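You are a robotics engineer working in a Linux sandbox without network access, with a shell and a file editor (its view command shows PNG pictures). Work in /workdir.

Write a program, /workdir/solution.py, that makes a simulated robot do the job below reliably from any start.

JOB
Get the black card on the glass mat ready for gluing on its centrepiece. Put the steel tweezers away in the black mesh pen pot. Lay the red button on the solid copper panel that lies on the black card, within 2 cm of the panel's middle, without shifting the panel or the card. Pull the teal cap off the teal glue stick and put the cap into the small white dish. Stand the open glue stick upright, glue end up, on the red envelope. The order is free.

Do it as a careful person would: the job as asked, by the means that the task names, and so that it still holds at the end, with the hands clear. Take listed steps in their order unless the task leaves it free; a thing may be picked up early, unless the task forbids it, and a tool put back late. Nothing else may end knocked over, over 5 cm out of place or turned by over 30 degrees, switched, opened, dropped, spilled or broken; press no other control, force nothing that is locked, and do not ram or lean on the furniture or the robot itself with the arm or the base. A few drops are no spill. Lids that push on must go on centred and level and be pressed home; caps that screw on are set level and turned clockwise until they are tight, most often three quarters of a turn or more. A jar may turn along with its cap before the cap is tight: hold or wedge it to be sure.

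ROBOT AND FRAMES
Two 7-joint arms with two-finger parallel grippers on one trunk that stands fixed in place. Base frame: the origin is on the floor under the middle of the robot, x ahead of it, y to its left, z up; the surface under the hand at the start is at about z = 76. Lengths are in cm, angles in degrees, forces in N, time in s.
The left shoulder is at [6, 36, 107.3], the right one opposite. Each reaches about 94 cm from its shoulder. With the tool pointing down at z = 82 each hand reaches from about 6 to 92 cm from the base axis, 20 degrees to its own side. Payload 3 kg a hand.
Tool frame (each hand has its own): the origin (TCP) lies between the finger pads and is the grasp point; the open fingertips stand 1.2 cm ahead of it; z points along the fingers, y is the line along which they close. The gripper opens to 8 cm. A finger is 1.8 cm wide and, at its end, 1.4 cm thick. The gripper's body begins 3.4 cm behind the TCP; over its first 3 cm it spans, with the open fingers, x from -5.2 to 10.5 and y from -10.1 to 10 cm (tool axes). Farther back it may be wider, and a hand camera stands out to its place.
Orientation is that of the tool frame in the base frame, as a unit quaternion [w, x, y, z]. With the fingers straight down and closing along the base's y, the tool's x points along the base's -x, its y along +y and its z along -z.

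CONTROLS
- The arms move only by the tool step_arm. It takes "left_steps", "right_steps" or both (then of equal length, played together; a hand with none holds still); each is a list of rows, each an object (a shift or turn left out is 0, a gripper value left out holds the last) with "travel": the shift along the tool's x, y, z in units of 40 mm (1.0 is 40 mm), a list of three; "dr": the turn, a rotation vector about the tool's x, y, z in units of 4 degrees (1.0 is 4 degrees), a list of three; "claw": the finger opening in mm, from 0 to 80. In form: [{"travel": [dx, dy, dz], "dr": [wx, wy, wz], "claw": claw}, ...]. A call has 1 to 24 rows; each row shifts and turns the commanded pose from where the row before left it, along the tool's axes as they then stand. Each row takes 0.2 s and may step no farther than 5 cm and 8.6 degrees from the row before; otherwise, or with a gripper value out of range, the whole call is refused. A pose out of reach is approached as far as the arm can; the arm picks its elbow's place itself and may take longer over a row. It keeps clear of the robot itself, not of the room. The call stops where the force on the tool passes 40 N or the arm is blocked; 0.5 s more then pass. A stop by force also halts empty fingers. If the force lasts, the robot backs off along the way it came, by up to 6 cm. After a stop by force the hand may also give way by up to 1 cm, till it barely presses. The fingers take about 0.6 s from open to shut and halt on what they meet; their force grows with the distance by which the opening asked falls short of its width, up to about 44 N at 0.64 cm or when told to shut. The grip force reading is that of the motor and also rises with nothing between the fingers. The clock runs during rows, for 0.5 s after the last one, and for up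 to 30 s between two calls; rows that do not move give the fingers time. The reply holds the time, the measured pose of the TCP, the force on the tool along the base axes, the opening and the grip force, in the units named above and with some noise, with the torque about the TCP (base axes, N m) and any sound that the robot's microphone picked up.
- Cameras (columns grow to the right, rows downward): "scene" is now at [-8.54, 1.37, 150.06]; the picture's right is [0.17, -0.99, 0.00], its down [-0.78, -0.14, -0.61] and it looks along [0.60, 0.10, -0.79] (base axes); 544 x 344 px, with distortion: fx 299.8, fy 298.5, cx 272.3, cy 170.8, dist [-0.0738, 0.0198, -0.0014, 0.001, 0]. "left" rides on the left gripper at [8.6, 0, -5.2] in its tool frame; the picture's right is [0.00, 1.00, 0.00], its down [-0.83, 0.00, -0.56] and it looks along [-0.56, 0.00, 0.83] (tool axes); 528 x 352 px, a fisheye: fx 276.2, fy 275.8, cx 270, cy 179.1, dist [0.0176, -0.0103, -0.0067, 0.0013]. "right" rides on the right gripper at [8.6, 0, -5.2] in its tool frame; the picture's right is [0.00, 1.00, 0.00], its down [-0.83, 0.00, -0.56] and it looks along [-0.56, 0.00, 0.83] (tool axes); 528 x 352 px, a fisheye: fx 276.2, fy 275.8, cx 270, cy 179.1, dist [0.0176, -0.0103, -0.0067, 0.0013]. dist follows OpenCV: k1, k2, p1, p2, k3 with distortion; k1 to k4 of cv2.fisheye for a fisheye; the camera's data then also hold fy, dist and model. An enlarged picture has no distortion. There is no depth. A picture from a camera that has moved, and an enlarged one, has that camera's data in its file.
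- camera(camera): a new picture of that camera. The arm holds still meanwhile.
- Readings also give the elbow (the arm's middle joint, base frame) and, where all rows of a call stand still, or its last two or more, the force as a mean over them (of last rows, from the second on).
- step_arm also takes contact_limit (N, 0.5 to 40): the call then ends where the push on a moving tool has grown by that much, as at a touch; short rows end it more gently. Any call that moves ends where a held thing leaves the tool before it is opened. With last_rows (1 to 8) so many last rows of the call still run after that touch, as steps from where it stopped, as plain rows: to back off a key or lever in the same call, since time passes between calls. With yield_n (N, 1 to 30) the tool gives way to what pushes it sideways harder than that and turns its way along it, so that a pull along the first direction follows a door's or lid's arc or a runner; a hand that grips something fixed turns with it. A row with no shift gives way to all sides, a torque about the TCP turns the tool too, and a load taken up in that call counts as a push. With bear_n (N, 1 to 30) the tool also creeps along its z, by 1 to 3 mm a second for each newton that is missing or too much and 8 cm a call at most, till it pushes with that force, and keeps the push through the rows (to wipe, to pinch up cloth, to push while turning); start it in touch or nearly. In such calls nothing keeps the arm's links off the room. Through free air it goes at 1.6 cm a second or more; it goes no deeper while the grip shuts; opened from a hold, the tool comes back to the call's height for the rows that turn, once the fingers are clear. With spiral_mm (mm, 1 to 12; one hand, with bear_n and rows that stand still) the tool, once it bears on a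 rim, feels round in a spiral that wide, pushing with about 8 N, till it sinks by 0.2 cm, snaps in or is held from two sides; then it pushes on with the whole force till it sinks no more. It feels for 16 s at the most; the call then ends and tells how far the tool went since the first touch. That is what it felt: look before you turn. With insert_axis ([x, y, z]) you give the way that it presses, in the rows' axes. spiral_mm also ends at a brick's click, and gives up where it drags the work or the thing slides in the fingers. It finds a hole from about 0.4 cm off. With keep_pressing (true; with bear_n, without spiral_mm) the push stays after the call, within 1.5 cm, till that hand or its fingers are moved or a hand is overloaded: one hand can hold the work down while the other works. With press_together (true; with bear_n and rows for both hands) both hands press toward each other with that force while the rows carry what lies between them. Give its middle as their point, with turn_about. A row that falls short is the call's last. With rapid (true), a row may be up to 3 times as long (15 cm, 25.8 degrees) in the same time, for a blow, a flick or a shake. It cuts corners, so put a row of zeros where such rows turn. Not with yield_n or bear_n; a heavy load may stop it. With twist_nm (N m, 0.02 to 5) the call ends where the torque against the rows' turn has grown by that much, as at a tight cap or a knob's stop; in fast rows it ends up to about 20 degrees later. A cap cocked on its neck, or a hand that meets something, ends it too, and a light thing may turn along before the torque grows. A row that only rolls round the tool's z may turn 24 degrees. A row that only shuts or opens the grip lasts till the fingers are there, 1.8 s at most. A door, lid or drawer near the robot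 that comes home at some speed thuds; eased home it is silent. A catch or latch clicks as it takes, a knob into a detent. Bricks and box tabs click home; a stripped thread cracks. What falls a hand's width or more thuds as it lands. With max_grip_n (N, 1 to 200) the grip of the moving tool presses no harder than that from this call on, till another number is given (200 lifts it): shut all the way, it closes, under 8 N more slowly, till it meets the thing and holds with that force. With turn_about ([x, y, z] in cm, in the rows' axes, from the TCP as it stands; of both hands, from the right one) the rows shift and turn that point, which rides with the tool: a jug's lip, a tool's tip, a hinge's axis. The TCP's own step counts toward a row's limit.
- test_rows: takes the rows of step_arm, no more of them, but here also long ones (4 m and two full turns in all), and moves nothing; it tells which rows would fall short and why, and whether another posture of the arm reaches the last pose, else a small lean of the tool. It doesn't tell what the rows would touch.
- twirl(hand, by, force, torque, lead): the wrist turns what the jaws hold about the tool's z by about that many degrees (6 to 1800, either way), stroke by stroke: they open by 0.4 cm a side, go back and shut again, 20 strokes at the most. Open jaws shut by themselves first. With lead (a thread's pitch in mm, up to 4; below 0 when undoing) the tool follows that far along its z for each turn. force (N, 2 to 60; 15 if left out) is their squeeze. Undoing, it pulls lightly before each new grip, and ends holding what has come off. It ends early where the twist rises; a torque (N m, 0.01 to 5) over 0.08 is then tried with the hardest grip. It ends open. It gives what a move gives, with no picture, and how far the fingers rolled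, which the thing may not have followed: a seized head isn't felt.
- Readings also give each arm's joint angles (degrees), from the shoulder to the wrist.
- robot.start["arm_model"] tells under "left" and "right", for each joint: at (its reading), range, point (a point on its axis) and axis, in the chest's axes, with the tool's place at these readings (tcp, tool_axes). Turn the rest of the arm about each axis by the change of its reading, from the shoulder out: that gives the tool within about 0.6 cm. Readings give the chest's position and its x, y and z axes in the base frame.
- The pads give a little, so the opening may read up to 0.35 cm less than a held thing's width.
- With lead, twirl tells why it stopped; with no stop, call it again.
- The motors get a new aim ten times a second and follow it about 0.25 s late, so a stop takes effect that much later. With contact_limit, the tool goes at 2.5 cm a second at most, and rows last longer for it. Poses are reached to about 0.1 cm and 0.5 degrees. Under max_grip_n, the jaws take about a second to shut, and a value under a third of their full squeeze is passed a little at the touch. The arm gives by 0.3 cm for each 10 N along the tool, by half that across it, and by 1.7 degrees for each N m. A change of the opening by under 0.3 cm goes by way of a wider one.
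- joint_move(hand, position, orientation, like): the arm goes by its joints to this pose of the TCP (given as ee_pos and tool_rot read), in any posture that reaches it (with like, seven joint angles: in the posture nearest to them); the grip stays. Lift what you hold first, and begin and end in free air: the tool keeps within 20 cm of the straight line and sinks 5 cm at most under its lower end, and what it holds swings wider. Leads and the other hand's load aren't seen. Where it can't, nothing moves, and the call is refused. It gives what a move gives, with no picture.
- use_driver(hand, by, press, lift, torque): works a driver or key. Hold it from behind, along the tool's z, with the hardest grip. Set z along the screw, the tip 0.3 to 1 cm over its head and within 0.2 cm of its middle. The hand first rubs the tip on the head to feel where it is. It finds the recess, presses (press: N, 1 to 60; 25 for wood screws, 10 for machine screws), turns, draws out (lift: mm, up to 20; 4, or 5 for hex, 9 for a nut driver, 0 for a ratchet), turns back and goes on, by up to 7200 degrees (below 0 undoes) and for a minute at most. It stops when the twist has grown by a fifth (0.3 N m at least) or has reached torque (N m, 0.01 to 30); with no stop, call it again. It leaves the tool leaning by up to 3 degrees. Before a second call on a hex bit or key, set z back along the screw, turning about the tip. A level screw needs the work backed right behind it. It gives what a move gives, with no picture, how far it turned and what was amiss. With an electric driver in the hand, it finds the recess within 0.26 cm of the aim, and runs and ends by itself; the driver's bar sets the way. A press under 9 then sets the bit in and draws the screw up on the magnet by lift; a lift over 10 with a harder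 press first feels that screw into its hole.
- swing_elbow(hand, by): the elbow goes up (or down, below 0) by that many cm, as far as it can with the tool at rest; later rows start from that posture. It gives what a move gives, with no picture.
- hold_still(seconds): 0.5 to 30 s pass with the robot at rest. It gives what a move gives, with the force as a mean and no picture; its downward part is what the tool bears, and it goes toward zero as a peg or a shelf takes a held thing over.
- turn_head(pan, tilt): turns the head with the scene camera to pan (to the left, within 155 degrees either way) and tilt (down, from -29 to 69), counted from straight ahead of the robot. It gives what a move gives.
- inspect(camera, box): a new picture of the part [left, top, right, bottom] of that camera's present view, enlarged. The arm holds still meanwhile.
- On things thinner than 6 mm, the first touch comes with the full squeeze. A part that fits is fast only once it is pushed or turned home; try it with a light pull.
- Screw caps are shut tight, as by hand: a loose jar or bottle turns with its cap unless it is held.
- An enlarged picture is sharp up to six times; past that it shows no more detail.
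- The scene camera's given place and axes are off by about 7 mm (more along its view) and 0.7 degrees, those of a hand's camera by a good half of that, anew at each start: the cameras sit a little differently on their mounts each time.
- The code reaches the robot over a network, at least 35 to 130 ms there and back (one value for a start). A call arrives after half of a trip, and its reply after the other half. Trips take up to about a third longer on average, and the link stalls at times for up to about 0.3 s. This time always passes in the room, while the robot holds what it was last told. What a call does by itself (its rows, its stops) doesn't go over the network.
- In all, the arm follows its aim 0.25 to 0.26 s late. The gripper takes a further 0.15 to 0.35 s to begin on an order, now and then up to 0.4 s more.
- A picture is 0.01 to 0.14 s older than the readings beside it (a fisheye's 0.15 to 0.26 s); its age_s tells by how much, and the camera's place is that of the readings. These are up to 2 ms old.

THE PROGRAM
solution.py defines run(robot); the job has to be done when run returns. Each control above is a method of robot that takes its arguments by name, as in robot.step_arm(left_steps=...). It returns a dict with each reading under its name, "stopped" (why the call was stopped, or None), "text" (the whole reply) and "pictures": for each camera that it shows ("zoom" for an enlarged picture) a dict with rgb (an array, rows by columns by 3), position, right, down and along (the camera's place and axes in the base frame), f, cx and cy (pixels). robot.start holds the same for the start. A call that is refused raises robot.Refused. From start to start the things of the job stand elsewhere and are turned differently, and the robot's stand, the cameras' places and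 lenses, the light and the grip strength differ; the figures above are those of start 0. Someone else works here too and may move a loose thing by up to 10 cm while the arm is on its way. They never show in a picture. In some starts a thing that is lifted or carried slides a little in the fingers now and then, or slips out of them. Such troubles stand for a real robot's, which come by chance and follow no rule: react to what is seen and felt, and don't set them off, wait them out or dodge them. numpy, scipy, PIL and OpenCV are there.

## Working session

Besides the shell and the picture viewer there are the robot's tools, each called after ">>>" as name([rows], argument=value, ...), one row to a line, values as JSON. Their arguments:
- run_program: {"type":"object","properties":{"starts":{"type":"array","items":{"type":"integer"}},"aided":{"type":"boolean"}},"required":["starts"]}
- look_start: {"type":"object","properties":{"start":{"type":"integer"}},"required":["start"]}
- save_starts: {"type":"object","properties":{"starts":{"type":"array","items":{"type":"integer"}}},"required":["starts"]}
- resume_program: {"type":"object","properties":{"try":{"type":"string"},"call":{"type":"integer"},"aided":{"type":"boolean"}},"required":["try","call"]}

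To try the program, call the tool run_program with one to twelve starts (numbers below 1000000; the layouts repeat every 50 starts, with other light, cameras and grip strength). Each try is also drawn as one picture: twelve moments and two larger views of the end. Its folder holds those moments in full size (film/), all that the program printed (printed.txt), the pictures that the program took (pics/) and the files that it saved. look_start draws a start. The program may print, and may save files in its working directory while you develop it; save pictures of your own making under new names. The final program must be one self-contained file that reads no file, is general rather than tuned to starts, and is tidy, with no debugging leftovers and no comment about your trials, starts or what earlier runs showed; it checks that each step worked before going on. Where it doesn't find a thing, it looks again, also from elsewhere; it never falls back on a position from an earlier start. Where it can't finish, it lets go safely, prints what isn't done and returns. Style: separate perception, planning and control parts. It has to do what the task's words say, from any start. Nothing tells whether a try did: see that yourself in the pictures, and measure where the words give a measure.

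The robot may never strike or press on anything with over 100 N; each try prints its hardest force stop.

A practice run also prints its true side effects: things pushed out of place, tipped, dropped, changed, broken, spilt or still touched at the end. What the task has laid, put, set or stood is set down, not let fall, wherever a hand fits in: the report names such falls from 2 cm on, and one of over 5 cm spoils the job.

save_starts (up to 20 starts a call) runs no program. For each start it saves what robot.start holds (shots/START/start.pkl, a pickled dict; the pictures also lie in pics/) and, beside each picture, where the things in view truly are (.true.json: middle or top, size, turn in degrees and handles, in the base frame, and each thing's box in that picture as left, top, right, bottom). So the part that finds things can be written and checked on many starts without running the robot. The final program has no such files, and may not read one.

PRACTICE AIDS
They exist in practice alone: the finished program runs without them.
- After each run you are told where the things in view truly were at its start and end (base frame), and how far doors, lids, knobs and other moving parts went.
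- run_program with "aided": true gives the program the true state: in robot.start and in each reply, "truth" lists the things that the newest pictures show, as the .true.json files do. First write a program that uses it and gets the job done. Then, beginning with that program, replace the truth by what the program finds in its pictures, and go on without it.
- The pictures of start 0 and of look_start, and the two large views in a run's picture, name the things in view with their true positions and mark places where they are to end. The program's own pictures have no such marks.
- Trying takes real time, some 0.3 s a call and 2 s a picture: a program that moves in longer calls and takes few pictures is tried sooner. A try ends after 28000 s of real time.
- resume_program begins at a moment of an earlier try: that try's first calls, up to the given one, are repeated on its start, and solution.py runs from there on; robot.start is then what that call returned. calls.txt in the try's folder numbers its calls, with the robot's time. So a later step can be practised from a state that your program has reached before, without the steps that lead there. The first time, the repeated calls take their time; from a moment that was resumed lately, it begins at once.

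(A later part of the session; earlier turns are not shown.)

```bash
cd /workdir && cat src/a_common.py src/b5_eyes.py
```

```text
"""Gets a card ready for gluing: button on the copper panel, tweezers in the pen pot,
glue stick opened and stood on the envelope, its cap in the dish.

The parts, in order: the things and their measures, perception (pictures to poses),
planning (poses to collision-free motions), control (motions to robot calls), and the job.
Lengths are in cm, angles in degrees, forces in N; a pose is a 4 x 4 matrix in the base frame.
"""
import copy
import itertools
import time
from dataclasses import dataclass, field, replace
from functools import cached_property

import cv2
import numpy as np
from scipy.optimize import least_squares
from scipy.spatial.transform import Rotation

# ======================================================================================
# The things and their measures
# ======================================================================================

DESK = 76.0
MAT = DESK + 0.5
WORK_AREA = (12.0, 104.0, -46.0, 54.0)  # x from, x to, y from, y to

BUTTON_RADIUS, BUTTON_HEIGHT = 1.08, 0.38
TWEEZERS_LENGTH, TWEEZERS_HEIGHT = 12.0, 0.55
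STICK_RADIUS, STICK_SHOULDER, STICK_LENGTH, GLUE_RADIUS = 1.22, 6.4, 8.7, 0.92
CAP_RADIUS, CAP_LENGTH = 1.25, 3.3
CAPPED_LENGTH = STICK_SHOULDER + CAP_LENGTH
POT_RADIUS, POT_FOOT_RADIUS, POT_HEIGHT, POT_FLOOR = 4.0, 3.65, 9.8, 0.35
PEN_RADIUS, PEN_LENGTH, PEN_CAP_LENGTH = 0.5, 14.1, 4.4
DISH_RADIUS, DISH_HEIGHT, DISH_FLOOR = 5.5, 2.4, 0.8
PANEL_SIZE, CARD_SIZE, ENVELOPE_SIZE, MAT_SIZE = (11.7, 7.8), (14.3, 10.4), (16.2, 11.4), (61.0, 38.0)

X, Y, Z = np.eye(3)


@dataclass
class Thing:
    """Where a thing is.

    The origin is the middle of its underside, except for the tweezers and the cap (their
    middle). The tweezers' x points to the handle, the stick's z to its glue end.
    """
    name: str
    pose: np.ndarray
    capped: bool = False                      # of the stick
    pens: list = field(default_factory=list)  # of the pot: (foot, top) of each pen

    @property
    def at(self):
        return self.pose[:3, 3]

    @property
    def upright(self):
        return abs(self.pose[2, 2]) > 0.8

    def balls(self):
        """Its bulk as rows of x, y, z, radius in its own frame."""
        if self.name == 'button':
            return np.array([[0.8 * np.cos(a), 0.8 * np.sin(a), 0.2, 0.25] for a in np.arange(8) * np.pi / 4])
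        if self.name == 'tweezers':
            return np.array([[x, 0, 0, np.interp(x, [-6, -2, 1, 6], [0.1, 0.6, 0.65, 0.4])] for x in np.linspace(-5.9, 5.6, 13)])
        if self.name == 'cap':
            return np.array([[0, 0, z, CAP_RADIUS] for z in (-0.6, 0.6)])
        length = CAPPED_LENGTH if self.capped else STICK_LENGTH
        return np.array([[0, 0, z, CAP_RADIUS] for z in np.linspace(1.1, length - 1.1, 7)])


class Setback(Exception):
    """A step did not work; the job goes on from what is then seen and felt."""


class LostSight(Setback):
    """A thing is no longer where it was believed to be."""


def unit(v):
    return np.asarray(v, float) / np.linalg.norm(v, axis=-1, keepdims=True)


def heading(angle):
    a = np.radians(angle)
    return np.stack([np.cos(a), np.sin(a), np.zeros_like(a)], -1)


def shift(offset):
    pose = np.eye(4)
    pose[:3, 3] = offset
    return pose


def turn(axis, angle):
    pose = np.eye(4)
    pose[:3, :3] = Rotation.from_rotvec(axis * angle, degrees=True).as_matrix()
    return pose


def as_pose(numbers):
    """Three shifts and a rotation vector as a pose; stacks give stacks."""
    numbers = np.asarray(numbers, float)
    poses = np.broadcast_to(np.eye(4), numbers.shape[:-1] + (4, 4)).copy()
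    poses[..., :3, :3] = Rotation.from_rotvec(numbers[..., 3:], degrees=True).as_matrix()
    poses[..., :3, 3] = numbers[..., :3]
    return poses


def frame(origin, z, x):
    """The pose with this origin and z axis, and its x axis as near to x as can be."""
    z = unit(z)
    x = unit(x - z * np.dot(x, z))
    pose = shift(origin)
    pose[:3, :3] = np.stack([x, np.cross(z, x), z], 1)
    return pose


def backed(pose, distance):
    return pose @ shift(-distance * Z)


def lifted(pose, height):
    return shift(height * Z) @ pose


def inverse(pose):
    return np.linalg.inv(pose)


def carry(poses, points):
    """Points (k, 3) of a frame, for one pose or a stack of them, in the base frame."""
    return points @ np.swapaxes(poses[..., :3, :3], -1, -2) + poses[..., None, :3, 3]


def apart(a, b):
    """Distance and angle between two poses."""
    angle = np.degrees(Rotation.from_matrix(a[:3, :3].T @ b[:3, :3]).magnitude())
    return np.linalg.norm(a[:3, 3] - b[:3, 3]), angle


def level_distance(a, b):
    return np.linalg.norm(np.asarray(a)[..., :2] - np.asarray(b)[..., :2], axis=-1)


def between(a, b, shares):
    """Poses along the straight way from pose a to pose b."""
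    shares = np.asarray(shares, float)[:, None]
    swing = Rotation.from_matrix(a[:3, :3].T @ b[:3, :3]).as_rotvec()
    poses = np.tile(np.eye(4), (len(shares), 1, 1))
    poses[:, :3, :3] = a[:3, :3] @ Rotation.from_rotvec(swing * shares).as_matrix()
    poses[:, :3, 3] = a[:3, 3] + (b[:3, 3] - a[:3, 3]) * shares
    return poses


def distance_to_rod(points, a, b):
    along = np.clip((points - a) @ (b - a) / ((b - a) @ (b - a)), 0, 1)
    return np.linalg.norm(points - a - along[..., None] * (b - a), axis=-1)


def box_points(low, high, spacing):
    """Points all over the faces of a box."""
    ticks = [np.linspace(a, b, max(2, int(np.ceil((b - a) / spacing)) + 1)) for a, b in zip(low, high)]
    points = np.array(list(itertools.product(*ticks)))
    return points[(np.isclose(points, low) | np.isclose(points, high)).any(1)]


# The hand in its tool frame, as boxes (low corner, high corner).
FINGERTIP = 1.2
HAND_BOXES = [
    ((-2.1, -10.3, -6.5), (2.1, 10.3, -3.5)),    # body, front
    ((-2.9, -10.3, -12.5), (2.9, 10.3, -6.5)),   # body, back
    ((-2.4, -8.8, -15.3), (2.4, 8.8, -12.5)),    # wrist grip
    ((-5.2, -1.8, -8.4), (-3.0, 1.8, -4.6)),     # block
    ((7.4, -1.3, -8.4), (10.5, 1.3, -5.3)),      # camera
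    ((2.9, -0.6, -9.8), (7.4, 0.6, -7.8)),       # its bracket
]


def finger_boxes(gap):
    boxes = []
    for side in (-1, 1):
        for inner, outer, back, front in ((0.0, 1.4, -1.0, FINGERTIP), (0.8, 2.7, -3.5, -1.0)):
            y0, y1 = sorted((side * (gap / 2 + inner), side * (gap / 2 + outer)))
            boxes.append(((-0.9, y0, back), (0.9, y1, front)))
    return boxes




# ---- Finding the things ---------------------------------------------------------------

BALL = unit([d for d in itertools.product((-1, 0, 1), repeat=3) if any(d)])


def ball_bodies(balls):
    return list(balls[:, None, :3] + balls[:, None, 3:] * BALL)


def hand_bodies(pose, gap):
    """The fingers with their links, and the front of the hand in slices, as convex bodies."""
    boxes = [((-2.1, y, -6.5), (2.1, y + 1.5, -3.5)) for y in np.arange(-10.5, 10, 1.5)] + finger_boxes(gap)
    boxes += [((-0.9, side * (gap / 2 + 1.6), -3.5), (0.9, side * (gap / 2 + 3.6), -2.0)) for side in (-1, 1)]
    return [carry(pose, np.array(list(itertools.product(*zip(low, high))))) for low, high in boxes]


def shape_of(thing, held=False):
    shape = SHAPES[thing.name if thing.name != 'stick' else 'capped stick' if thing.capped else 'open stick']
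    return lying(shape) if thing.name in ('stick', 'cap') and not (thing.upright or held) else shape


def forms_of(name):
    """The ways in which a thing may be found: standing or lying, with or without its cap."""
    poses = [np.eye(4), turn(Y, 90)] if name in ('stick', 'cap') else [np.eye(4)]
    return [Thing(name, pose, capped) for pose in poses for capped in (False, True)[:1 + (name == 'stick')]]


def resting(pose, shape, level):
    """The pose nearest to this one in which the shape rests at a level."""
    swing = pose[:3, :3] @ shape.rest[:3, :3].T
    yaw = np.degrees(np.arctan2(swing[1, 0] - swing[0, 1], swing[0, 0] + swing[1, 1]))
    rested = turn(Z, yaw if len(shape.yaws) > 1 else 0) @ shape.rest
    rested[:3, 3] = pose[0, 3], pose[1, 3], level + shape.rest[2, 3]
    return rested


def bodies_of(thing):
    """The convex bodies that a thing hides."""
    pens = [(np.array(ends)[:, None] + (PEN_RADIUS + 0.2) * BALL).reshape(-1, 3) for ends in thing.pens]
    return [carry(thing.pose, shape_of(thing).hull)] + pens


def find_pens(views, pot, before):
    """(foot, top) of each pen in the pot. They lean as they did before unless the views tell otherwise."""
    poses = shift(pot.at) @ PEN_POSES
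    lines = carry(poses, rod(0 * Z, PEN_LENGTH * Z, 6))
    red, yellow = (colour_likeness(views, patches, poses) for patches in PEN_PATCHES)
    if before is not None:
        same = np.array(before.pens) + pot.at - before.at
        near = [np.abs(lines[:, [0, -1]] - pen).max((1, 2)) < 0.7 for pen in same]
        if all(likeness.max() < 0.6 or colour_likeness(views, patches[:1], poses[close]).max() > 0.55
               for likeness, patches, close in zip((red, yellow), PEN_PATCHES, near)):
            return [tuple(pen) for pen in same]
    reds, yellows = np.argsort(-red)[:150], np.argsort(-yellow)[:150]
    gaps = np.linalg.norm(lines[reds, None] - lines[yellows], axis=-1).min(-1)
    together = red[reds, None] + yellow[yellows] - (gaps < 1.7 * PEN_RADIUS)
    i, j = np.unravel_index(together.argmax(), together.shape)
    return [tuple(lines[best, [0, -1]]) for best in (reds[i], yellows[j])]


class Eyes:
    """Takes pictures with the hands' cameras and finds the things in them."""

    NEAR = 14.0  # how far a close look searches around the place where a thing was

    def __init__(self, robot, arms):
        self.robot, self.arms = robot, arms
        self.cameras = {arm: Camera() for arm in arms}
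        self.mat = None

    def take(self, arm):
        """A view without the robot itself in it."""
        time.sleep(0.3)  # a picture is older than the readings beside it
        view = View(self.robot.camera(camera=arm.side)['pictures'][arm.side], self.cameras[arm])
        bodies = hand_bodies(arm.pose, arm.gap)
        for other in self.arms:
            if other is not arm:
                bodies += hand_bodies(other.pose, other.gap) + ball_bodies(other.model.all_balls(other.posture))
        return view.without(bodies)

    def loads(self):
        return [body for arm in self.arms if arm.load for body in bodies_of(arm.held())]

    def level(self, points, dish=None):
        """The height of the desk, the mat or the dish's floor under points."""
        local = (points - self.mat[:3, 3]) @ self.mat[:3, :2]
        levels = np.where((np.abs(local) < np.divide(MAT_SIZE, 2)).all(-1), MAT, DESK)
        if dish is not None:
            levels = np.where(level_distance(points, dish.at) < DISH_RADIUS - 0.5, dish.at[2] + DISH_FLOOR, levels)
        return levels

    def area(self, around=None):
        """The free part of the desk, or what of it lies near a point."""
        x, y, _ = self.mat[:3, 3]
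        low, high = np.array([x - 50, y - 50]), np.array([x + 22, y + 40])
        if around is not None:
            low, high = np.maximum(low, around[:2] - self.NEAR), np.minimum(high, around[:2] + self.NEAR)
        return low[0], high[0], low[1], high[1]

    def calibrate(self, views):
        """Learns the cameras' colours and mounts and the mat's place, once. Returns whether these are known."""
        if self.mat is None:
            for camera in self.cameras.values():
                balance_colours(views, camera)
            mat, likeness = locate(views, SHAPES['mat'], WORK_AREA, lambda points: MAT)
            if likeness < SHAPES['mat'].enough:
                return False
            self.mat = mat
            align_mounts(views, list(self.cameras.values()), self.level)
            self.mat = refine(views, SHAPES['mat'], mat, mat, level_motions(SHAPES['mat']), 0.8)[0]
        return True

    def best_fit(self, views, forms, area, things, wariness=0.0):
        """The thing in whichever of its forms fits best, if any fits well enough. things: what is believed."""
        before, fits = things.get(forms[0].name), []
        dish = things.get('dish') if forms[0].name in ('cap', 'button') else None
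        for form in forms:
            shape = shape_of(form)
            alike = before is not None and (before.capped, before.upright) == (form.capped, form.upright)
            expected = resting(before.pose, shape, self.level(before.at, dish)) if alike else None
            pose, likeness = locate(views, shape, area, lambda points: self.level(points, dish), expected)
            if likeness > shape.enough + wariness:
                fits.append((likeness - shape.enough, replace(form, pose=pose)))
        return max(fits, key=lambda fit: fit[0])[1] if fits else None

    def find(self, views, forms, area, believed, found):
        """One thing, or None. believed: the things as they were; found: those that these views have shown."""
        name = forms[0].name
        before, things = believed.get(name), {**believed, **found}
        if name == 'tweezers' and before is not None and not before.upright and 'pot' in believed and 'pot' in things:
            # The mesh hides tweezers that were stood in the pot: they are there unless they lie beside it.
            fallen = self.best_fit(views, forms_of(name), self.area(things['pot'].at), things, wariness=0.08)
            return fallen or replace(before, pose=shift(things['pot'].at - believed['pot'].at) @ before.pose)
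        thing = self.best_fit(views, forms, area, things)
        if thing is not None and name == 'pot':
            thing.pens = find_pens(views, thing, before)
        return thing

    def survey(self, views, believed, held):
        """All the things that the views show, the tall ones first since they hide others."""
        views, found = [view.without(self.loads()) for view in views], {}
        for name in ('pot', 'stick', 'dish', 'cap', 'envelope', 'panel', 'button', 'tweezers'):
            if name in held or name == 'cap' and 'stick' in found and found['stick'].capped:
                continue
            thing = self.find(views, forms_of(name), self.area(), believed, found)
            if thing is not None:
                found[name] = thing
                if name in ('pot', 'stick', 'cap'):
                    views = [view.without(bodies_of(thing)) for view in views]
        return found

    def close_look(self, arm, name, believed):
        """The named thing, if a new picture shows it near its place, and the tall things that have been moved."""
        view, found = self.take(arm).without(self.loads()), {}
        for other in ('pot', 'stick', name):
            if other in believed:
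                before = believed[other]
                thing = self.find([view], [before], self.area(before.at), believed, found)
                if thing is not None and (other == name or level_distance(thing.at, before.at) > 2.0):
                    found[other] = thing
                view = view.without(bodies_of(found.get(other, before)))
            if other == name:
                break
        return found

    def look_at_load(self, holder, taker):
        """The stick or the tweezers as they really lie in the holder's fingers: they may have slid lengthwise."""
        views, held = [self.take(holder), self.take(taker)], holder.held()
        lengthwise = np.r_[Z if held.name == 'stick' else X, 0, 0, 0][None]
        shape = replace(shape_of(held, held=True), least_seen=0.3, crispness=0.6)
        pose, _ = refine(views, shape, held.pose, held.pose, lengthwise, 0.4, stiffness=0.03)
        return replace(held, pose=inverse(holder.pose) @ pose)
```

```bash
cd /workdir && cat src/b1_views.py src/b2_search.py
```

```text
# ======================================================================================
# Perception
# ======================================================================================

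# ---- Pictures -------------------------------------------------------------------------

WOOD = np.array([0.42, 0.345, 0.235])  # the desk's colour, to which every picture is balanced


@dataclass(eq=False)
class Camera:
    """What has been learnt about a hand's camera."""
    mount: np.ndarray = field(default_factory=lambda: np.eye(4))  # its true pose in the frame of the given one
    gains: np.ndarray = field(default_factory=lambda: np.ones(3))  # that take its colour cast out


def ramp(values, zero, one):
    return np.clip((values - zero) / (one - zero), 0, 1)


def hue_and_saturation(rgb):
    red, green, blue = np.moveaxis(rgb, -1, 0)
    top = np.maximum(red, np.maximum(green, blue))
    hue = np.degrees(np.arctan2(3 ** 0.5 * (green - blue), 2 * red - green - blue))
    return hue, (top - np.minimum(red, np.minimum(green, blue))) / (top + 0.02)


def steel_map(rgb, scale):
    """Dull grey that is darker and more purple than the mat around it, or that crosses something coloured."""
    def odd(length):
        return int(length * scale) | 1

    coarse = np.clip(rgb * 160, 1, 255).astype(np.uint8)
    smooth = cv2.blur(cv2.medianBlur(coarse, odd(0.4)) / np.float32(160), (3, 3))
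    around = cv2.medianBlur(coarse, odd(8.0)) / np.float32(160)
    red, green, blue = np.moveaxis(np.log(smooth / around), -1, 0)
    on_mat = ramp(green, 0.0, -0.18) * (0.2 + 0.8 * ramp(np.minimum(red, blue) - green, 0.0, 0.04))
    saturation, light = hue_and_saturation(smooth)[1], smooth.mean(2)
    on_colour = ramp(cv2.morphologyEx(saturation, cv2.MORPH_CLOSE, np.ones((odd(2.5),) * 2)), 0.28, 0.38) * ramp(light, 1.1, 0.9)
    steel = np.maximum(on_mat, on_colour) * ramp(saturation, 0.3, 0.2) * ramp(light / around.mean(2), 0.32, 0.45)
    return cv2.morphologyEx(steel, cv2.MORPH_OPEN, np.ones((3, 3)))


def colour_maps(rgb, scale):
    """How much each pixel is of each colour, from 0 to 1.

    The desk has a brightness of about 1 in the picture, and about scale pixels to a cm.
    """
    hue, saturation = hue_and_saturation(rgb)
    light = rgb.mean(2)

    def tinted(middle, spread, weak, strong):
        return ramp(np.abs((hue - middle + 180) % 360 - 180), spread + 3, spread - 3) * ramp(saturation, weak, strong)

    grey = ramp(saturation, 0.36, 0.24)
    maps = {'red': tinted(-4, 14, 0.24, 0.38),
            'copper': tinted(19, 10, 0.50, 0.66),
            'yellow': tinted(40, 12, 0.56, 0.68),
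            'teal': tinted(175, 28, 0.18, 0.34),
            'grey': grey * ramp(light, 0.25, 0.45),
            'white': grey * ramp(light, 0.75, 1.15),
            'black': ramp(light, 0.62, 0.3) * ramp(saturation * light, 0.2, 0.12),
            'steel': steel_map(rgb, scale)}
    maps['red or glare'] = np.maximum(maps['red'], 0.6 * ramp(light, 1.3, 1.5))
    maps['teal or label'] = np.maximum(maps['teal'], 0.7 * maps['grey'])
    return {name: values.astype(np.float32) for name, values in maps.items()}


class View:
    """One picture of a hand's fisheye camera."""

    IMAGE_CIRCLE = 1.03  # in focal lengths

    def __init__(self, picture, camera):
        self.camera = camera
        self.rgb = cv2.GaussianBlur(picture['rgb'].astype(np.float32), (0, 0), 0.6)
        self.given = frame(picture['position'], picture['along'], np.asarray(picture['right']))
        self.focal = np.array([picture['f'], picture['fy']])
        self.centre = np.array([picture['cx'], picture['cy']])
        self.dist = np.asarray(picture['dist'])
        rows, columns = np.indices(self.rgb.shape[:2])
        radii = np.hypot(columns - self.centre[0], rows - self.centre[1])
        self.open = (radii < self.IMAGE_CIRCLE * self.focal[0]).astype(np.float32)  # 1 where nothing is in the way

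    @property
    def pose(self):
        return self.given @ self.camera.mount

    @property
    def eye(self):
        return self.pose[:3, 3]

    @cached_property
    def balanced(self):
        rgb = self.rgb * self.camera.gains.astype(np.float32)
        return rgb / np.float32(np.percentile(rgb[self.open > 0].mean(1), 70))

    @cached_property
    def colours(self):
        return colour_maps(self.balanced, self.focal[0] / np.clip(self.eye[2] - DESK, 11, 30))

    def _bend(self, angles):
        return angles * np.polyval(np.r_[self.dist[::-1], 1], angles ** 2)

    def project(self, points):
        pose = self.pose
        local = (points - pose[:3, 3]) @ pose[:3, :3]
        off_axis = np.sqrt(local[..., 0] ** 2 + local[..., 1] ** 2) + 1e-9
        angles = np.minimum(np.arctan2(off_axis, local[..., 2]), 1.35)
        return self.centre + self.focal * local[..., :2] * (self._bend(angles) / off_axis)[..., None]

    def bearings(self, pixels):
        """Directions of pixels in the camera's own frame."""
        flat = (pixels - self.centre) / self.focal
        bent = np.linalg.norm(flat, axis=-1, keepdims=True) + 1e-9
        table = np.linspace(0, 1.35, 400)
        angles = np.interp(bent, self._bend(table), table)
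        return np.concatenate([flat / bent * np.sin(angles), np.cos(angles)], -1)

    def distance(self, points):
        return np.linalg.norm(points - self.eye, axis=-1)

    def trust(self, points):
        """The weight of this view for things at these points: the nearer, the more it shows."""
        return np.minimum(1.0, 32.0 / self.distance(points)) ** 4

    @staticmethod
    def sample(image, pixels):
        grid = pixels.reshape(-1, pixels.shape[-2], 2).astype(np.float32)
        values = cv2.remap(image, grid, None, cv2.INTER_LINEAR, borderMode=cv2.BORDER_CONSTANT)
        return values.reshape(pixels.shape[:-1] + image.shape[2:])

    def without(self, bodies):
        """This view with what lies behind some convex bodies left out; each is given by points on it."""
        mask = np.zeros(self.open.shape, np.uint8)
        for points in bodies:
            ahead = points[unit(points - self.eye) @ self.pose[:3, 2] > 0.25]
            if len(ahead) > 2:
                cv2.fillConvexPoly(mask, cv2.convexHull(self.project(ahead).round().astype(np.int32)), 1)
        view = copy.copy(self)
        view.open = self.open * (cv2.dilate(mask, np.ones((7, 7))) == 0)
        return view


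# ---- Fitting shapes to pictures -------------------------------------------------------

@dataclass
class Shape:
    """What a thing looks like, in its own frame."""
    hull: np.ndarray      # points whose convex hull is its outline
    colour: str           # that tells its inside from the outside along the outline
    patches: list         # (colour, points, weight); a weight below 0 means that the colour does not belong there
    spacing: float        # of the places at which a search tries it
    enough: float         # the likeness at which it counts as found
    yaws: range = (0,)    # in which a search tries it
    rest: np.ndarray = field(default_factory=lambda: np.eye(4))  # its pose on a surface; its first patch lies over the origin
    least_seen: float = 0.4  # the share of it that has to be in view
    crispness: float = 0.5   # the share of its likeness that rests on its outline

    @property
    def middle(self):
        return self.hull.mean(0)

    @property
    def reach(self):
        return np.linalg.norm(self.hull - self.middle, axis=1).max()


def level_grid(area, spacing, height):
    x0, x1, y0, y1 = area
    return np.stack(np.broadcast_arrays(np.arange(x0, x1, spacing), np.arange(y0, y1, spacing)[:, None], height), -1).copy()


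def outline(shape, pose, view, count=48):
    """Points along the outline that a view sees, and their outward directions, in the shape's frame."""
    eye = carry(inverse(pose), view.eye[None])[0]
    axes = frame(eye, shape.middle - eye, np.array([0.8, 0.5, 0.33]))[:3, :3]
    local = (shape.hull - eye) @ axes
    flat = local[:, :2] / np.maximum(local[:, 2:], 0.5)
    corners = cv2.convexHull(flat.astype(np.float32), returnPoints=False)[:, 0]
    corners = np.r_[corners, corners[0]]
    run = np.r_[0, np.cumsum(np.linalg.norm(np.diff(flat[corners], axis=0), axis=1))]
    places = np.interp((np.arange(count) + 0.5) / count * run[-1], run, np.arange(len(run)))
    starts, ends = shape.hull[corners[places.astype(int)]], shape.hull[corners[places.astype(int) + 1]]
    points = starts + (ends - starts) * (places % 1)[:, None]
    across = unit(np.cross(ends - starts, points - eye))
    return points, across * np.sign(((points - shape.middle) * across).sum(1, keepdims=True))


def pooled(sightings, prior=0.25):
    """The mean of what several views show, each as (values, whether seen, trust); what none shows is the prior."""
    doubt = 0.04
    total = sum(trust * (values * seen).mean(-1) for values, seen, trust in sightings)
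    weight = sum(trust * seen.mean(-1) for _, seen, trust in sightings)
    return (total + doubt * prior) / (weight + doubt)


def colour_likeness(views, patches, poses, least_seen=0.5):
    """For each pose, from 0 to 1: how well the patches have their colours, if that share of them is in view."""
    likeness, shares = np.ones(len(poses)), []
    for colour, points, weight in patches:
        places, sightings = carry(poses, points), []
        for view in views:
            pixels = view.project(places)
            sightings.append((view.sample(view.colours[colour], pixels), view.sample(view.open, pixels), view.trust(places[:, 0])))
        likeness *= np.maximum(0, (weight < 0) + weight * pooled(sightings, prior=0.25 * (weight > 0)))
        shares.append(np.minimum(1, sum(seen * trust[:, None] for _, seen, trust in sightings) / 0.15).mean(1))
    return likeness ** (1 / len(patches)) * np.minimum(1, np.mean(shares, 0) / least_seen) ** 2


def edge_likeness(views, shape, poses, blur):
    """For each of some poses that lie close together, from 0 to 1: how well the outline runs along edges."""
    typical, sightings = poses[len(poses) // 2], []
    for view in views:
        points, outward = outline(shape, typical, view)
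        width = np.maximum(blur, 1.4 * view.distance(carry(typical, points)) / view.focal[0])[:, None]
        pixels = view.project(carry(poses, np.vstack([points - width * outward, points + width * outward])))
        inner, outer = np.split(np.log(view.sample(view.balanced, pixels) + 0.05), 2, axis=1)
        step = inner - outer
        step = step.mean(-1) ** 2 + 6 * step.var(-1)
        inner, outer = np.split(view.sample(view.colours[shape.colour], pixels), 2, axis=1)
        seen = np.minimum(*np.split(view.sample(view.open, pixels), 2, axis=1))
        sightings.append(((step / (step + 0.04) + inner - outer) / 2, seen, view.trust(poses[:, :3, 3])))
    return np.maximum(pooled(sightings), 0)


def refine(views, shape, pose, about, motions, first_step, stiffness=0.0):
    """The best pose nearby, and its likeness.

    motions: the ways in which it may move (shifts and turns in the frame about), each scaled to about 1 cm.
    stiffness: the likeness that a move by 1 cm has to gain.
    """
    ticks = np.array(list(itertools.product(range(-2, 3), repeat=len(motions))))
    amounts, step = np.zeros(len(motions)), first_step
    while True:
        tried = amounts + step * ticks
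        poses = about @ as_pose(tried @ motions) @ inverse(about) @ pose
        likeness = (colour_likeness(views, shape.patches, poses, shape.least_seen) ** (1 - shape.crispness)
                    * edge_likeness(views, shape, poses, 0.7 * step) ** shape.crispness)
        best = np.argmax(likeness - stiffness * np.linalg.norm(tried, axis=1))
        if step < 0.06:
            return poses[best], likeness[best]
        amounts, step = tried[best], step / 2


def level_motions(shape):
    """The ways in which a shape can move on the desk and look different."""
    return np.diag([1, 1, 0, 0, 0, 70 / shape.reach])[[0, 1, 5] if len(shape.yaws) > 1 else [0, 1]]


def distinct_best(poses, likeness, shape, count):
    """The best poses that are not near each other."""
    places, chosen = carry(poses, shape.hull), []
    while len(chosen) < count and likeness.max(initial=0) > 0.35:
        best = likeness.argmax()
        chosen.append(poses[best])
        likeness = np.where(np.abs(places - places[best]).max((1, 2)) < 0.6 + shape.reach / 4, 0, likeness)
    return chosen


def locate(views, shape, area, level, expected=None):
    """Where a shape that rests within an area fits best: (pose, likeness), or (None, 0).

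    level gives the height of the surface at points. The expected pose gets the benefit of the doubt.
    """
    grid = level_grid(area, shape.spacing, DESK)
    grid[..., 2] = level(grid)
    colour, points, _ = shape.patches[0]
    keys = grid + Z * carry(shape.rest, points)[:, 2].mean()
    shown = pooled([(view.sample(view.colours[colour], pixels)[..., None], view.sample(view.open, pixels)[..., None], view.trust(keys))
                    for view in views for pixels in [view.project(keys)]], prior=0.0)
    spots = grid[cv2.dilate(shown.astype(np.float32), np.ones((3, 3))) > 0.35]
    places = np.tile(np.eye(4), (len(spots), 1, 1))
    places[:, :3, 3] = spots
    starts = [] if expected is None else [expected]
    if len(spots):
        poses = [places @ turn(Z, yaw) @ shape.rest for yaw in shape.yaws]
        likeness = [colour_likeness(views, shape.patches, stack, shape.least_seen) for stack in poses]
        starts += distinct_best(np.concatenate(poses), np.concatenate(likeness), shape, 6)
    fits = [(0.0, None, 0.0)]
    for start in starts:
        about = shift(carry(start, shape.middle[None])[0])
        pose, likeness = refine(views, shape, start, about, level_motions(shape), max(0.4, shape.spacing / 2))
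        as_expected = start is expected and apart(pose, start)[0] < 0.8
        fits.append((likeness + 0.025 * as_expected, pose, likeness + 0.08 * as_expected))
    return max(fits, key=lambda fit: fit[0])[1:]
```

```bash
cd /workdir && cat src/b3_shapes.py src/b4_calibration.py src/d_control.py dev/spy.py
```

```text
# ---- What the things look like --------------------------------------------------------

def rings(*circles, count=12):
    """Points on circles about the z axis, each given as (radius, height)."""
    return np.vstack([radius * heading(np.arange(count) * 360 / count) + height * Z for radius, height in circles])


def turned_hull(*circles):
    return rings(*circles, count=40)


def border(size, outward, spacing=3.0):
    """Points all round a level rectangle, so far outside of it."""
    half = np.r_[np.divide(size, 2) + outward, 0]
    points = np.unique(box_points(-half, half + Z, spacing) * [1, 1, 0], axis=0)
    return points[np.isclose(np.abs(points), half)[:, :2].any(1)]


def rod(start, end, count):
    return np.linspace(start, end, count)


def mirrored(*points):
    return np.array([(x, side * y, z) for x, y, z in points for side in (-1, 1)])


def tweezers_shape():
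    top = mirrored((-5.8, 0.06, -0.1), (-2, 0.4, 0.2), (0.6, 0.62, 0.25), (3, 0.52, 0.1), (5.6, 0.42, -0.1), (6, 0.22, -0.15))
    body = np.vstack([rod((-5, 0, -0.1), (-3, 0, 0), 3), mirrored(*rod((-1, 0.25, 0.25), (4, 0.2, 0), 6))])
    around = mirrored((-3.5, 0.9, 0), (-2, 1.2, 0), (0, 1.4, 0), (2, 1.4, 0), (4, 1.2, 0), (5.5, 1.1, 0), (6.6, 0.2, -0.2))
    handle = mirrored(*rod((4.3, 0.26, 0), (5.6, 0.22, -0.1), 3))
    beside_point = mirrored(*rod((-4.6, 0.42, -0.1), (-5.8, 0.3, -0.1), 3))
    patches = [('steel', body, 1), ('steel', around, -1.3), ('steel', handle, 1), ('steel', beside_point, -0.8)]
    return Shape(np.vstack([top, top * [1, 1, 0] - 0.2 * Z]), 'steel', patches, 0.45, 0.64, range(0, 360, 6),
                 shift(TWEEZERS_HEIGHT / 2 * Z), least_seen=0.85, crispness=0.25)


def stick_shape(capped):
    label = ('teal or label', rod(0.6 * Z, 5.6 * Z, 6), 1)
    if capped:
        hull = turned_hull((STICK_RADIUS, 0), (CAP_RADIUS, CAPPED_LENGTH))
        patches = [('teal', rings((0.7, 7.0), (0.7, 9.3), count=6), 1), label, ('teal', rings((2.3, 8.5)), -1)]
    else:
        hull = turned_hull((STICK_RADIUS, 0), (STICK_RADIUS, STICK_SHOULDER), (GLUE_RADIUS, STICK_LENGTH))
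        patches = [('teal', rings((1.05, 6.1)), 1), ('white', rings((0.5, 8.4), count=6), 1), label, ('teal', rings((2.3, 5.0)), -1)]
    return Shape(hull, 'teal', patches, 0.45, 0.48, least_seen=0.85)


def lying(shape):
    """A round shape on its side."""
    key = shape.patches[0][1][:, 2].mean()
    beyond = [('teal', rod((0, -0.6, z), (0, 0.6, z), 3), -1) for z in (shape.hull[:, 2].min() - 1.5, shape.hull[:, 2].max() + 1.5)]
    return replace(shape, patches=shape.patches + beyond, enough=shape.enough + 0.07, yaws=range(0, 360, 12),
                   rest=shift((-key, 0, CAP_RADIUS)) @ turn(Y, 90))


def sheet_shape(size, colour, surround, spacing, enough, rest=0.0):
    """A flat rectangle; surround is the patch just outside of it."""
    inside = np.vstack([border(size, -size[1] / 12, size[1] / 4), border(size, -size[1] / 3.5, size[1] / 4)])
    return Shape(border(size, 0, 100), colour, [(colour, inside, 1), surround], spacing, enough, range(0, 180, 10), shift(rest * Z))


SHAPES = {
    'mat': sheet_shape(MAT_SIZE, 'grey', ('grey', border(MAT_SIZE, 3.0, 8), -1), 3.0, 0.45),
    'envelope': sheet_shape(ENVELOPE_SIZE, 'red', ('red', border(ENVELOPE_SIZE, 0.9), -1.5), 1.2, 0.62),
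    'panel': sheet_shape(PANEL_SIZE, 'copper', ('black', border(PANEL_SIZE, 0.65), 1), 0.8, 0.6, rest=0.1),
    'dish': Shape(turned_hull((DISH_RADIUS, DISH_HEIGHT), (3.0, 0)), 'white',
                  [('white', rings((3.0, DISH_HEIGHT), (4.7, DISH_HEIGHT)), 1), ('white', rings((6.4, DISH_HEIGHT), count=24), -0.7)], 0.8, 0.58),
    'pot': Shape(turned_hull((POT_RADIUS, POT_HEIGHT), (POT_RADIUS, POT_HEIGHT - 0.4), (POT_FOOT_RADIUS, 0)), 'black',
                 [('black', rings((1.8, POT_FLOOR), (3.1, POT_FLOOR)), 1), ('black', rings((3.85, POT_HEIGHT - 0.15), count=24), 1),
                  ('black', rings((5.0, 0), count=24), -1)], 0.4, 0.5),
    'button': Shape(turned_hull((BUTTON_RADIUS, 0), (BUTTON_RADIUS, BUTTON_HEIGHT)), 'red',
                    [('red or glare', rings((0.35, BUTTON_HEIGHT), (0.8, BUTTON_HEIGHT), count=8), 1), ('red', rings((1.7, 0.1)), -3)], 0.4, 0.55, least_seen=0.8),
    'tweezers': tweezers_shape(),
    'capped stick': stick_shape(True),
    'open stick': stick_shape(False),
    'cap': Shape(turned_hull((CAP_RADIUS, -CAP_LENGTH / 2), (CAP_RADIUS, CAP_LENGTH / 2)), 'teal',
                 [('teal', rings((0.7, -1.1), (0.7, 1.1), count=6), 1), ('teal', rings((2.4, 0.5)), -1)], 0.5, 0.58,
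                 rest=shift(CAP_LENGTH / 2 * Z), least_seen=0.8),
}

# A pen stands on the pot's floor by the wall and leans on the far side of the rim; its z points to its cap.
PEN_POSES = np.array([frame(foot, 3.02 * heading(bearing) + POT_HEIGHT * Z - foot, Z)
                      for bearing in range(0, 360, 3) for skew in range(-48, 49, 6)
                      for foot in [0.64 * Z - 2.95 * heading(bearing - skew)]])
PEN_PATCHES = [[(colour, rings(*((0.3, PEN_LENGTH - back) for back in (0.4, 1.6, 2.8, 4.0)), count=4), 1),
                ('grey', rings(*((0.25, height) for height in (2.5, 4.5, 6.5, 8.0, 9.2)), count=3), 1),
                (colour, rings((1.2, PEN_LENGTH - 1), (1.2, PEN_LENGTH - 3), count=6), -0.7)] for colour in ('red', 'yellow')]


# ---- Calibration ----------------------------------------------------------------------

def hit_level(pose, bearings, level):
    """Where rays of a camera meet a level plane; rays that do not point down end far away."""
    rays = bearings @ pose[:3, :3].T
    return pose[:3, 3] + rays * ((level - pose[2, 3]) / np.minimum(rays[..., 2], -0.01))[..., None]


def balance_colours(views, camera):
    """Sets the camera's gains so that the desk's wood has its known colour."""
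    grid, wood = level_grid(WORK_AREA, 1.0, DESK), []
    for view in (view for view in views if view.camera is camera):
        pixels = view.project(grid)
        rgb = view.sample(view.rgb, pixels)[view.sample(view.open, pixels) > 0.99]
        hue, saturation = hue_and_saturation(rgb)
        wood.extend(rgb[(hue > 22) & (hue < 55) & (saturation > 0.24) & (saturation < 0.6)])
    if wood:
        colour = np.median(wood / np.sum(wood, 1, keepdims=True), 0)
        camera.gains = WOOD / colour


def desk_map(view, grid):
    """The fine detail of the view as seen from straight above, and where that is valid."""
    pixels = view.project(grid)
    grey = np.log(view.sample(view.rgb, pixels).mean(2) + 15)
    valid = (view.sample(view.open, pixels) > 0.99) & (view.distance(grid) < 1.8 * (view.eye[2] - DESK))
    return cv2.GaussianBlur(grey, (0, 0), 0.9) - cv2.GaussianBlur(grey, (0, 0), 4), valid.astype(np.uint8)


def matches(first, second, parts, reach):
    """Marks that two desk maps both show, some from each part: (row, column, shift from one map to the other)."""
    half = 9
    both = cv2.erode(first[1] & second[1], np.ones((2 * half + 1,) * 2), borderValue=0)
    both[:half + reach], both[-half - reach:], both[:, :half + reach], both[:, -half - reach:] = 0, 0, 0, 0
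    for part in parts:
        corners = cv2.goodFeaturesToTrack(first[0], 90, 0.002, 12, mask=both & part, blockSize=9)
        for column, row in ([] if corners is None else corners[:, 0].astype(int)):
            patch = first[0][row - half:row + half + 1, column - half:column + half + 1]
            window = second[0][row - half - reach:row + half + reach + 1, column - half - reach:column + half + reach + 1]
            likeness = cv2.matchTemplate(window, patch, cv2.TM_CCOEFF_NORMED)
            _, best, _, (u, v) = cv2.minMaxLoc(likeness)
            rivals = cv2.circle(likeness.copy(), (u, v), 3, -1, -1)
            if best > 0.6 and rivals.max() < best - 0.08 and 0 < u < 2 * reach and 0 < v < 2 * reach:
                peak = [(low - high) / (2 * (low + high - 2 * best))
                        for low, high in (likeness[v, [u - 1, u + 1]], likeness[[v - 1, v + 1], u])]
                yield row, column, (u - reach + peak[0], v - reach + peak[1], 0)


def align_mounts(views, cameras, level):
    """Refines the cameras' mounts so that the views agree on the marks of desk and mat."""
    spacing = 0.14
    grid = level_grid(WORK_AREA, spacing, (DESK + MAT) / 2)
    levels = level(grid)
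    parts = [(levels == height).astype(np.uint8) for height in (DESK, MAT)]
    numbers = np.zeros(6 * len(cameras))
    for reach in (14, 5):
        maps = {view: desk_map(view, grid) for view in views}
        sightings = []
        for a, b in itertools.combinations(views, 2):
            marks = list(matches(maps[a], maps[b], parts, reach))
            if len(marks) > 3:
                rows, columns, shifts = (np.array(column) for column in zip(*marks))
                in_a, in_b = grid[rows, columns], grid[rows, columns] + spacing * shifts
                sightings.append((a, a.bearings(a.project(in_a)), b, b.bearings(b.project(in_b)), levels[rows, columns]))

        def misfits(numbers):
            mounts = dict(zip(cameras, as_pose(numbers.reshape(-1, 6))))
            gaps = [hit_level(a.given @ mounts[a.camera], in_a, heights) - hit_level(b.given @ mounts[b.camera], in_b, heights)
                    for a, in_a, b, in_b, heights in sightings]
            return np.concatenate([gap[:, :2].ravel() for gap in gaps] + [0.1 * numbers])

        for scale in (0.4, 0.08):
            numbers = least_squares(misfits, numbers, loss='cauchy', f_scale=scale).x
        for camera, mount in zip(cameras, as_pose(numbers.reshape(-1, 6))):
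            camera.mount = mount
# ======================================================================================
# Control
# ======================================================================================

def read_pose(readings, side):
    w, x, y, z = readings[side + '_tool_rot']
    pose = shift(readings[side + '_ee_pos'])
    pose[:3, :3] = Rotation.from_quat([x, y, z, w]).as_matrix()
    return pose


class Arm:
    """One arm with its gripper. Both arms share one dict of the latest readings."""

    MAX_ROWS, ROW_LENGTH, ROW_ANGLE = 24, 4.0, 4.0

    def __init__(self, robot, side, readings):
        self.robot, self.side, self.readings = robot, side, readings
        self.model = ArmModel(robot.start['arm_model'][side], np.array(readings['chest position']))
        self.aim = self.pose  # the commanded pose, from which rows count
        self.load = None      # the held thing, with its pose in the tool frame
        self.width = 0.0      # the opening when it was gripped
        self.heard = ''       # the sounds during this arm's moves

    @property
    def pose(self):
        return read_pose(self.readings, self.side)

    @property
    def posture(self):
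        return np.array(self.readings[self.side + '_joint angles'], float)

    @property
    def gap(self):
        return self.readings[self.side + '_finger_gap']

    @property
    def gripping(self):
        return self.gap > 0.4 * self.width

    def _note(self, reply):
        self.readings.update(reply)
        self.heard += str(reply.get('heard', ''))
        if reply['stopped'] or apart(self.pose, self.aim)[0] > 0.8:
            self.aim = self.pose
        self.check_load()
        return reply['stopped']

    def _step(self, rows, **options):
        return self._note(self.robot.step_arm(**{self.side + '_steps': rows}, **options))

    def check_load(self):
        if self.load is not None and not self.gripping:
            name, self.load = self.load.name, None
            raise LostSight(f'the {name} slipped out of the {self.side} hand')

    def _run(self, goals, step, **options):
        """Goes straight through the goals; returns why it stopped early, or None."""
        poses = [self.aim] + list(goals)
        path = path_through(poses, piece_counts(poses, step, min(7.0, 3.0 * step)))
        for first in range(0, len(path) - 1, self.MAX_ROWS):
            part = path[first:first + self.MAX_ROWS + 1]
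            moves = inverse(part[:-1]) @ part[1:]
            turns = Rotation.from_matrix(moves[:, :3, :3]).as_rotvec(degrees=True)
            rows = [{'travel': (move[:3, 3] / self.ROW_LENGTH).tolist(), 'dr': (swing / self.ROW_ANGLE).tolist()}
                    for move, swing in zip(moves, turns)]
            self.aim = part[-1]
            stopped = self._step(rows, **options)
            if stopped:
                return stopped
        return None

    def move(self, *goals, step=2.5):
        """Through free air."""
        stopped = self._run(goals, step)
        distance, angle = apart(self.pose, goals[-1])
        if stopped or distance > 1.0 or angle > 5.0:
            raise Setback(f'the {self.side} hand did not get there ({stopped})')

    def creep(self, goal, limit=4.0, step=0.5):
        """Slowly; returns whether a touch ended the move."""
        return bool(self._run([goal], step, contact_limit=limit))

    def feel_down(self, depth):
        """Sinks by up to depth; returns whether it met something."""
        return self.creep(shift(-depth * Z) @ self.aim, limit=2.0, step=0.1)

    def swing(self, posture):
        """By the joints, in pieces short enough to keep to the planned way."""
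        start = self.posture
        pieces = int(np.ceil((np.abs(posture - start) / [60, 45, 60, 45, 75, 60, 170]).max()))
        for target in np.linspace(start, posture, max(pieces, 1) + 1)[1:]:
            pose = self.model.poses(target[None])[0]
            x, y, z, w = Rotation.from_matrix(pose[:3, :3]).as_quat().tolist()
            try:
                reply = self.robot.joint_move(hand=self.side, position=pose[:3, 3].tolist(),
                                              orientation=[w, x, y, z], like=target.tolist())
            except self.robot.Refused:
                raise Setback(f'the {self.side} arm found no way') from None
            self.aim = pose
            if self._note(reply):
                raise Setback(f'the {self.side} arm was stopped ({reply["stopped"]})')

    def open(self, gap):
        self.load = None
        if abs(self.gap - gap) > 0.25:
            self._step([{'claw': 10.0 * gap}])

    def grip(self, thing, least, most):
        """Shuts on a thing whose width should lie in this range; returns whether it does."""
        self._step([{'claw': 0.0}])
        if not least < self.gap < most:
            return False
        self.width = self.gap
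        self.load = replace(thing, pose=inverse(self.pose) @ thing.pose)
        self.load.pose[1, 3] -= carry(self.load.pose, thing.balls()[:, :3])[:, 1].mean()  # the fingers centre it
        return True

    def held(self):
        """The held thing, in the base frame."""
        return replace(self.load, pose=self.pose @ self.load.pose)


# ---- dev: log every call
import pickle, time, traceback
np.set_printoptions(precision=2,suppress=True,linewidth=200)
_NAMES={'button':'button','tweezers':'steel craft tweezers','pot':'pen pot','stick':'glue stick','cap':'glue stick cap','dish':'small dish','panel':'copper spacer panel','envelope':'red envelope'}
class Spy:
    def __init__(s,robot):
        s.r=robot; s.start=robot.start; s.Refused=robot.Refused; s.n=0; s.log=open('calls.log','w'); s.shots=[]; s.job=None; s.state=dict(robot.start); s.seen={}; s.t0=time.process_time()
    def __getattr__(s,name):
        f=getattr(s.r,name)
        def g(**kw):
            s.n+=1
            try: rep=f(**kw)
            except s.Refused as e:
                s.log.write(f'{s.n} {name} REFUSED {e}\n'); print(f'[{s.n}] REFUSED {name} {e}'); raise
            s.state.update(rep)
            who=kw.get('hand') or ('left' if 'left_steps' in kw else 'right' if 'right_steps' in kw else None)
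            stack=[fr.name for fr in traceback.extract_stack()[:-1] if fr.name not in ('<module>','run','_step','_run','<lambda>')][-4:]
            line=f'{s.n} t={s.state["time_s"]} {name} {">".join(stack)}'
            if who: line+=f' {who} {rep[who+"_ee_pos"]} gap {rep[who+"_finger_gap"]} F {rep[who+"_contact_force"]} J {[round(j) for j in rep[who+"_joint angles"]]} {rep["stopped"] or ""} {rep.get("heard","")}'
            T={t['name']:t for t in rep.get('truth',[])} if rep.get('pictures') else {}
            if rep.get('heard') and rep['heard']!='pop': print(f'[{s.n}] heard {rep["heard"]}')
            if rep.get('pictures'):
                loads={a.side:(a.load.name,a.load.pose.copy(),a.load.capped) for a in s.job.arms if a.load} if s.job else {}
                s.shots.append(dict(n=s.n,kw=kw,stack=stack,pictures=rep['pictures'],truth=T,loads=loads,state={k:v for k,v in s.state.items() if k not in('pictures','truth','text','arm_model')}))
                for side,(nm,pose,_) in loads.items():
                    t=T.get(_NAMES[nm])
                    if t:
                        tool=read_pose(s.state,side); mid=pose[:3,3]+pose[:3,2]*{'stick':4.35,'button':0.2}.get(nm,0)
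                        err=(inverse(tool)@np.r_[t['centre'],1])[:3]-mid
                        line+=f' | {nm} in {side}: off {err} tilt {t["tilt"]}'
                        if np.abs(err).max()>0.4: print(f'[{s.n}] ~~ {nm} in {side} off {err} tilt {t["tilt"]}')
                for nm,t in T.items():
                    if nm in s.seen and np.linalg.norm(np.array(t['centre'])-s.seen[nm])>0.25 and nm not in [_NAMES[k] for k in ('button','tweezers','stick','cap')]+['tweezer leg'] and 'gel pen' not in nm and 'copper o' not in nm and 'chip' not in nm: print(f'[{s.n}] ~~ {nm} moved {s.seen[nm]} -> {t["centre"]}')
                    s.seen[nm]=np.array(t['centre'])
            s.log.write(line+'\n'); s.log.flush()
            return rep
        return g
def _watch(spy):
    # compares what the eyes report with the truth
    def truth_of(): 
        T={}
        for sh in spy.shots: T.update(sh['truth'])
        return T
    def report(kind,found):
        T=truth_of(); out=[]
        for n,th in found.items():
            t=T.get(_NAMES[n])
            if t is None: continue
            mid=th.at+th.pose[:3,2]*(4.35 if n=='stick' else 0); e=level_distance(mid,t['centre'])
            if e>0.5 and (n!='tweezers' or th.upright): out.append(f'{n} seen {mid} true {t["centre"]}')
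            if n=='tweezers' and th.upright and th.pose[:3,0]@heading(t['yaw']+180.)<0.995: out.append(f'tweezers turn off {th.pose[:3,0]} yaw {t["yaw"]}')
        if out: print(f'[{spy.n}] ~~ {kind}:','; '.join(out))
        return found
    s0,c0,l0=Eyes.survey,Eyes.close_look,locate
    Eyes.survey=lambda s,*a: report('survey',s0(s,*a)); Eyes.close_look=lambda s,*a: report('look',c0(s,*a))
    def loc(views,shape,*a):
        r=l0(views,shape,*a); spy.log.write(f'     locate {shape.colour} {round(shape.reach,1)} {len(shape.yaws)} {None if r[0] is None else r[0][:3,3]} {r[1]:.2f} / {shape.enough:.2f}\n'); return r
    globals()['locate']=loc
def run(robot):
    global say
    spy=Spy(robot)
    if 'locate' in globals(): _watch(spy)
    say=lambda text: print(f'[{spy.n}] {text}')
    try:
        spy.job=job=Job(spy); job.work(); job.finish()
    finally:
        for sh in spy.shots:
            for p in sh['pictures'].values(): p['rgb']=cv2.imencode('.png',p['rgb'])[1]
        pickle.dump(dict(shots=spy.shots,arm_model=robot.start.get('arm_model')),open('shots.pkl','wb'))
        print('cpu',round(time.process_time()-spy.t0,1))
```

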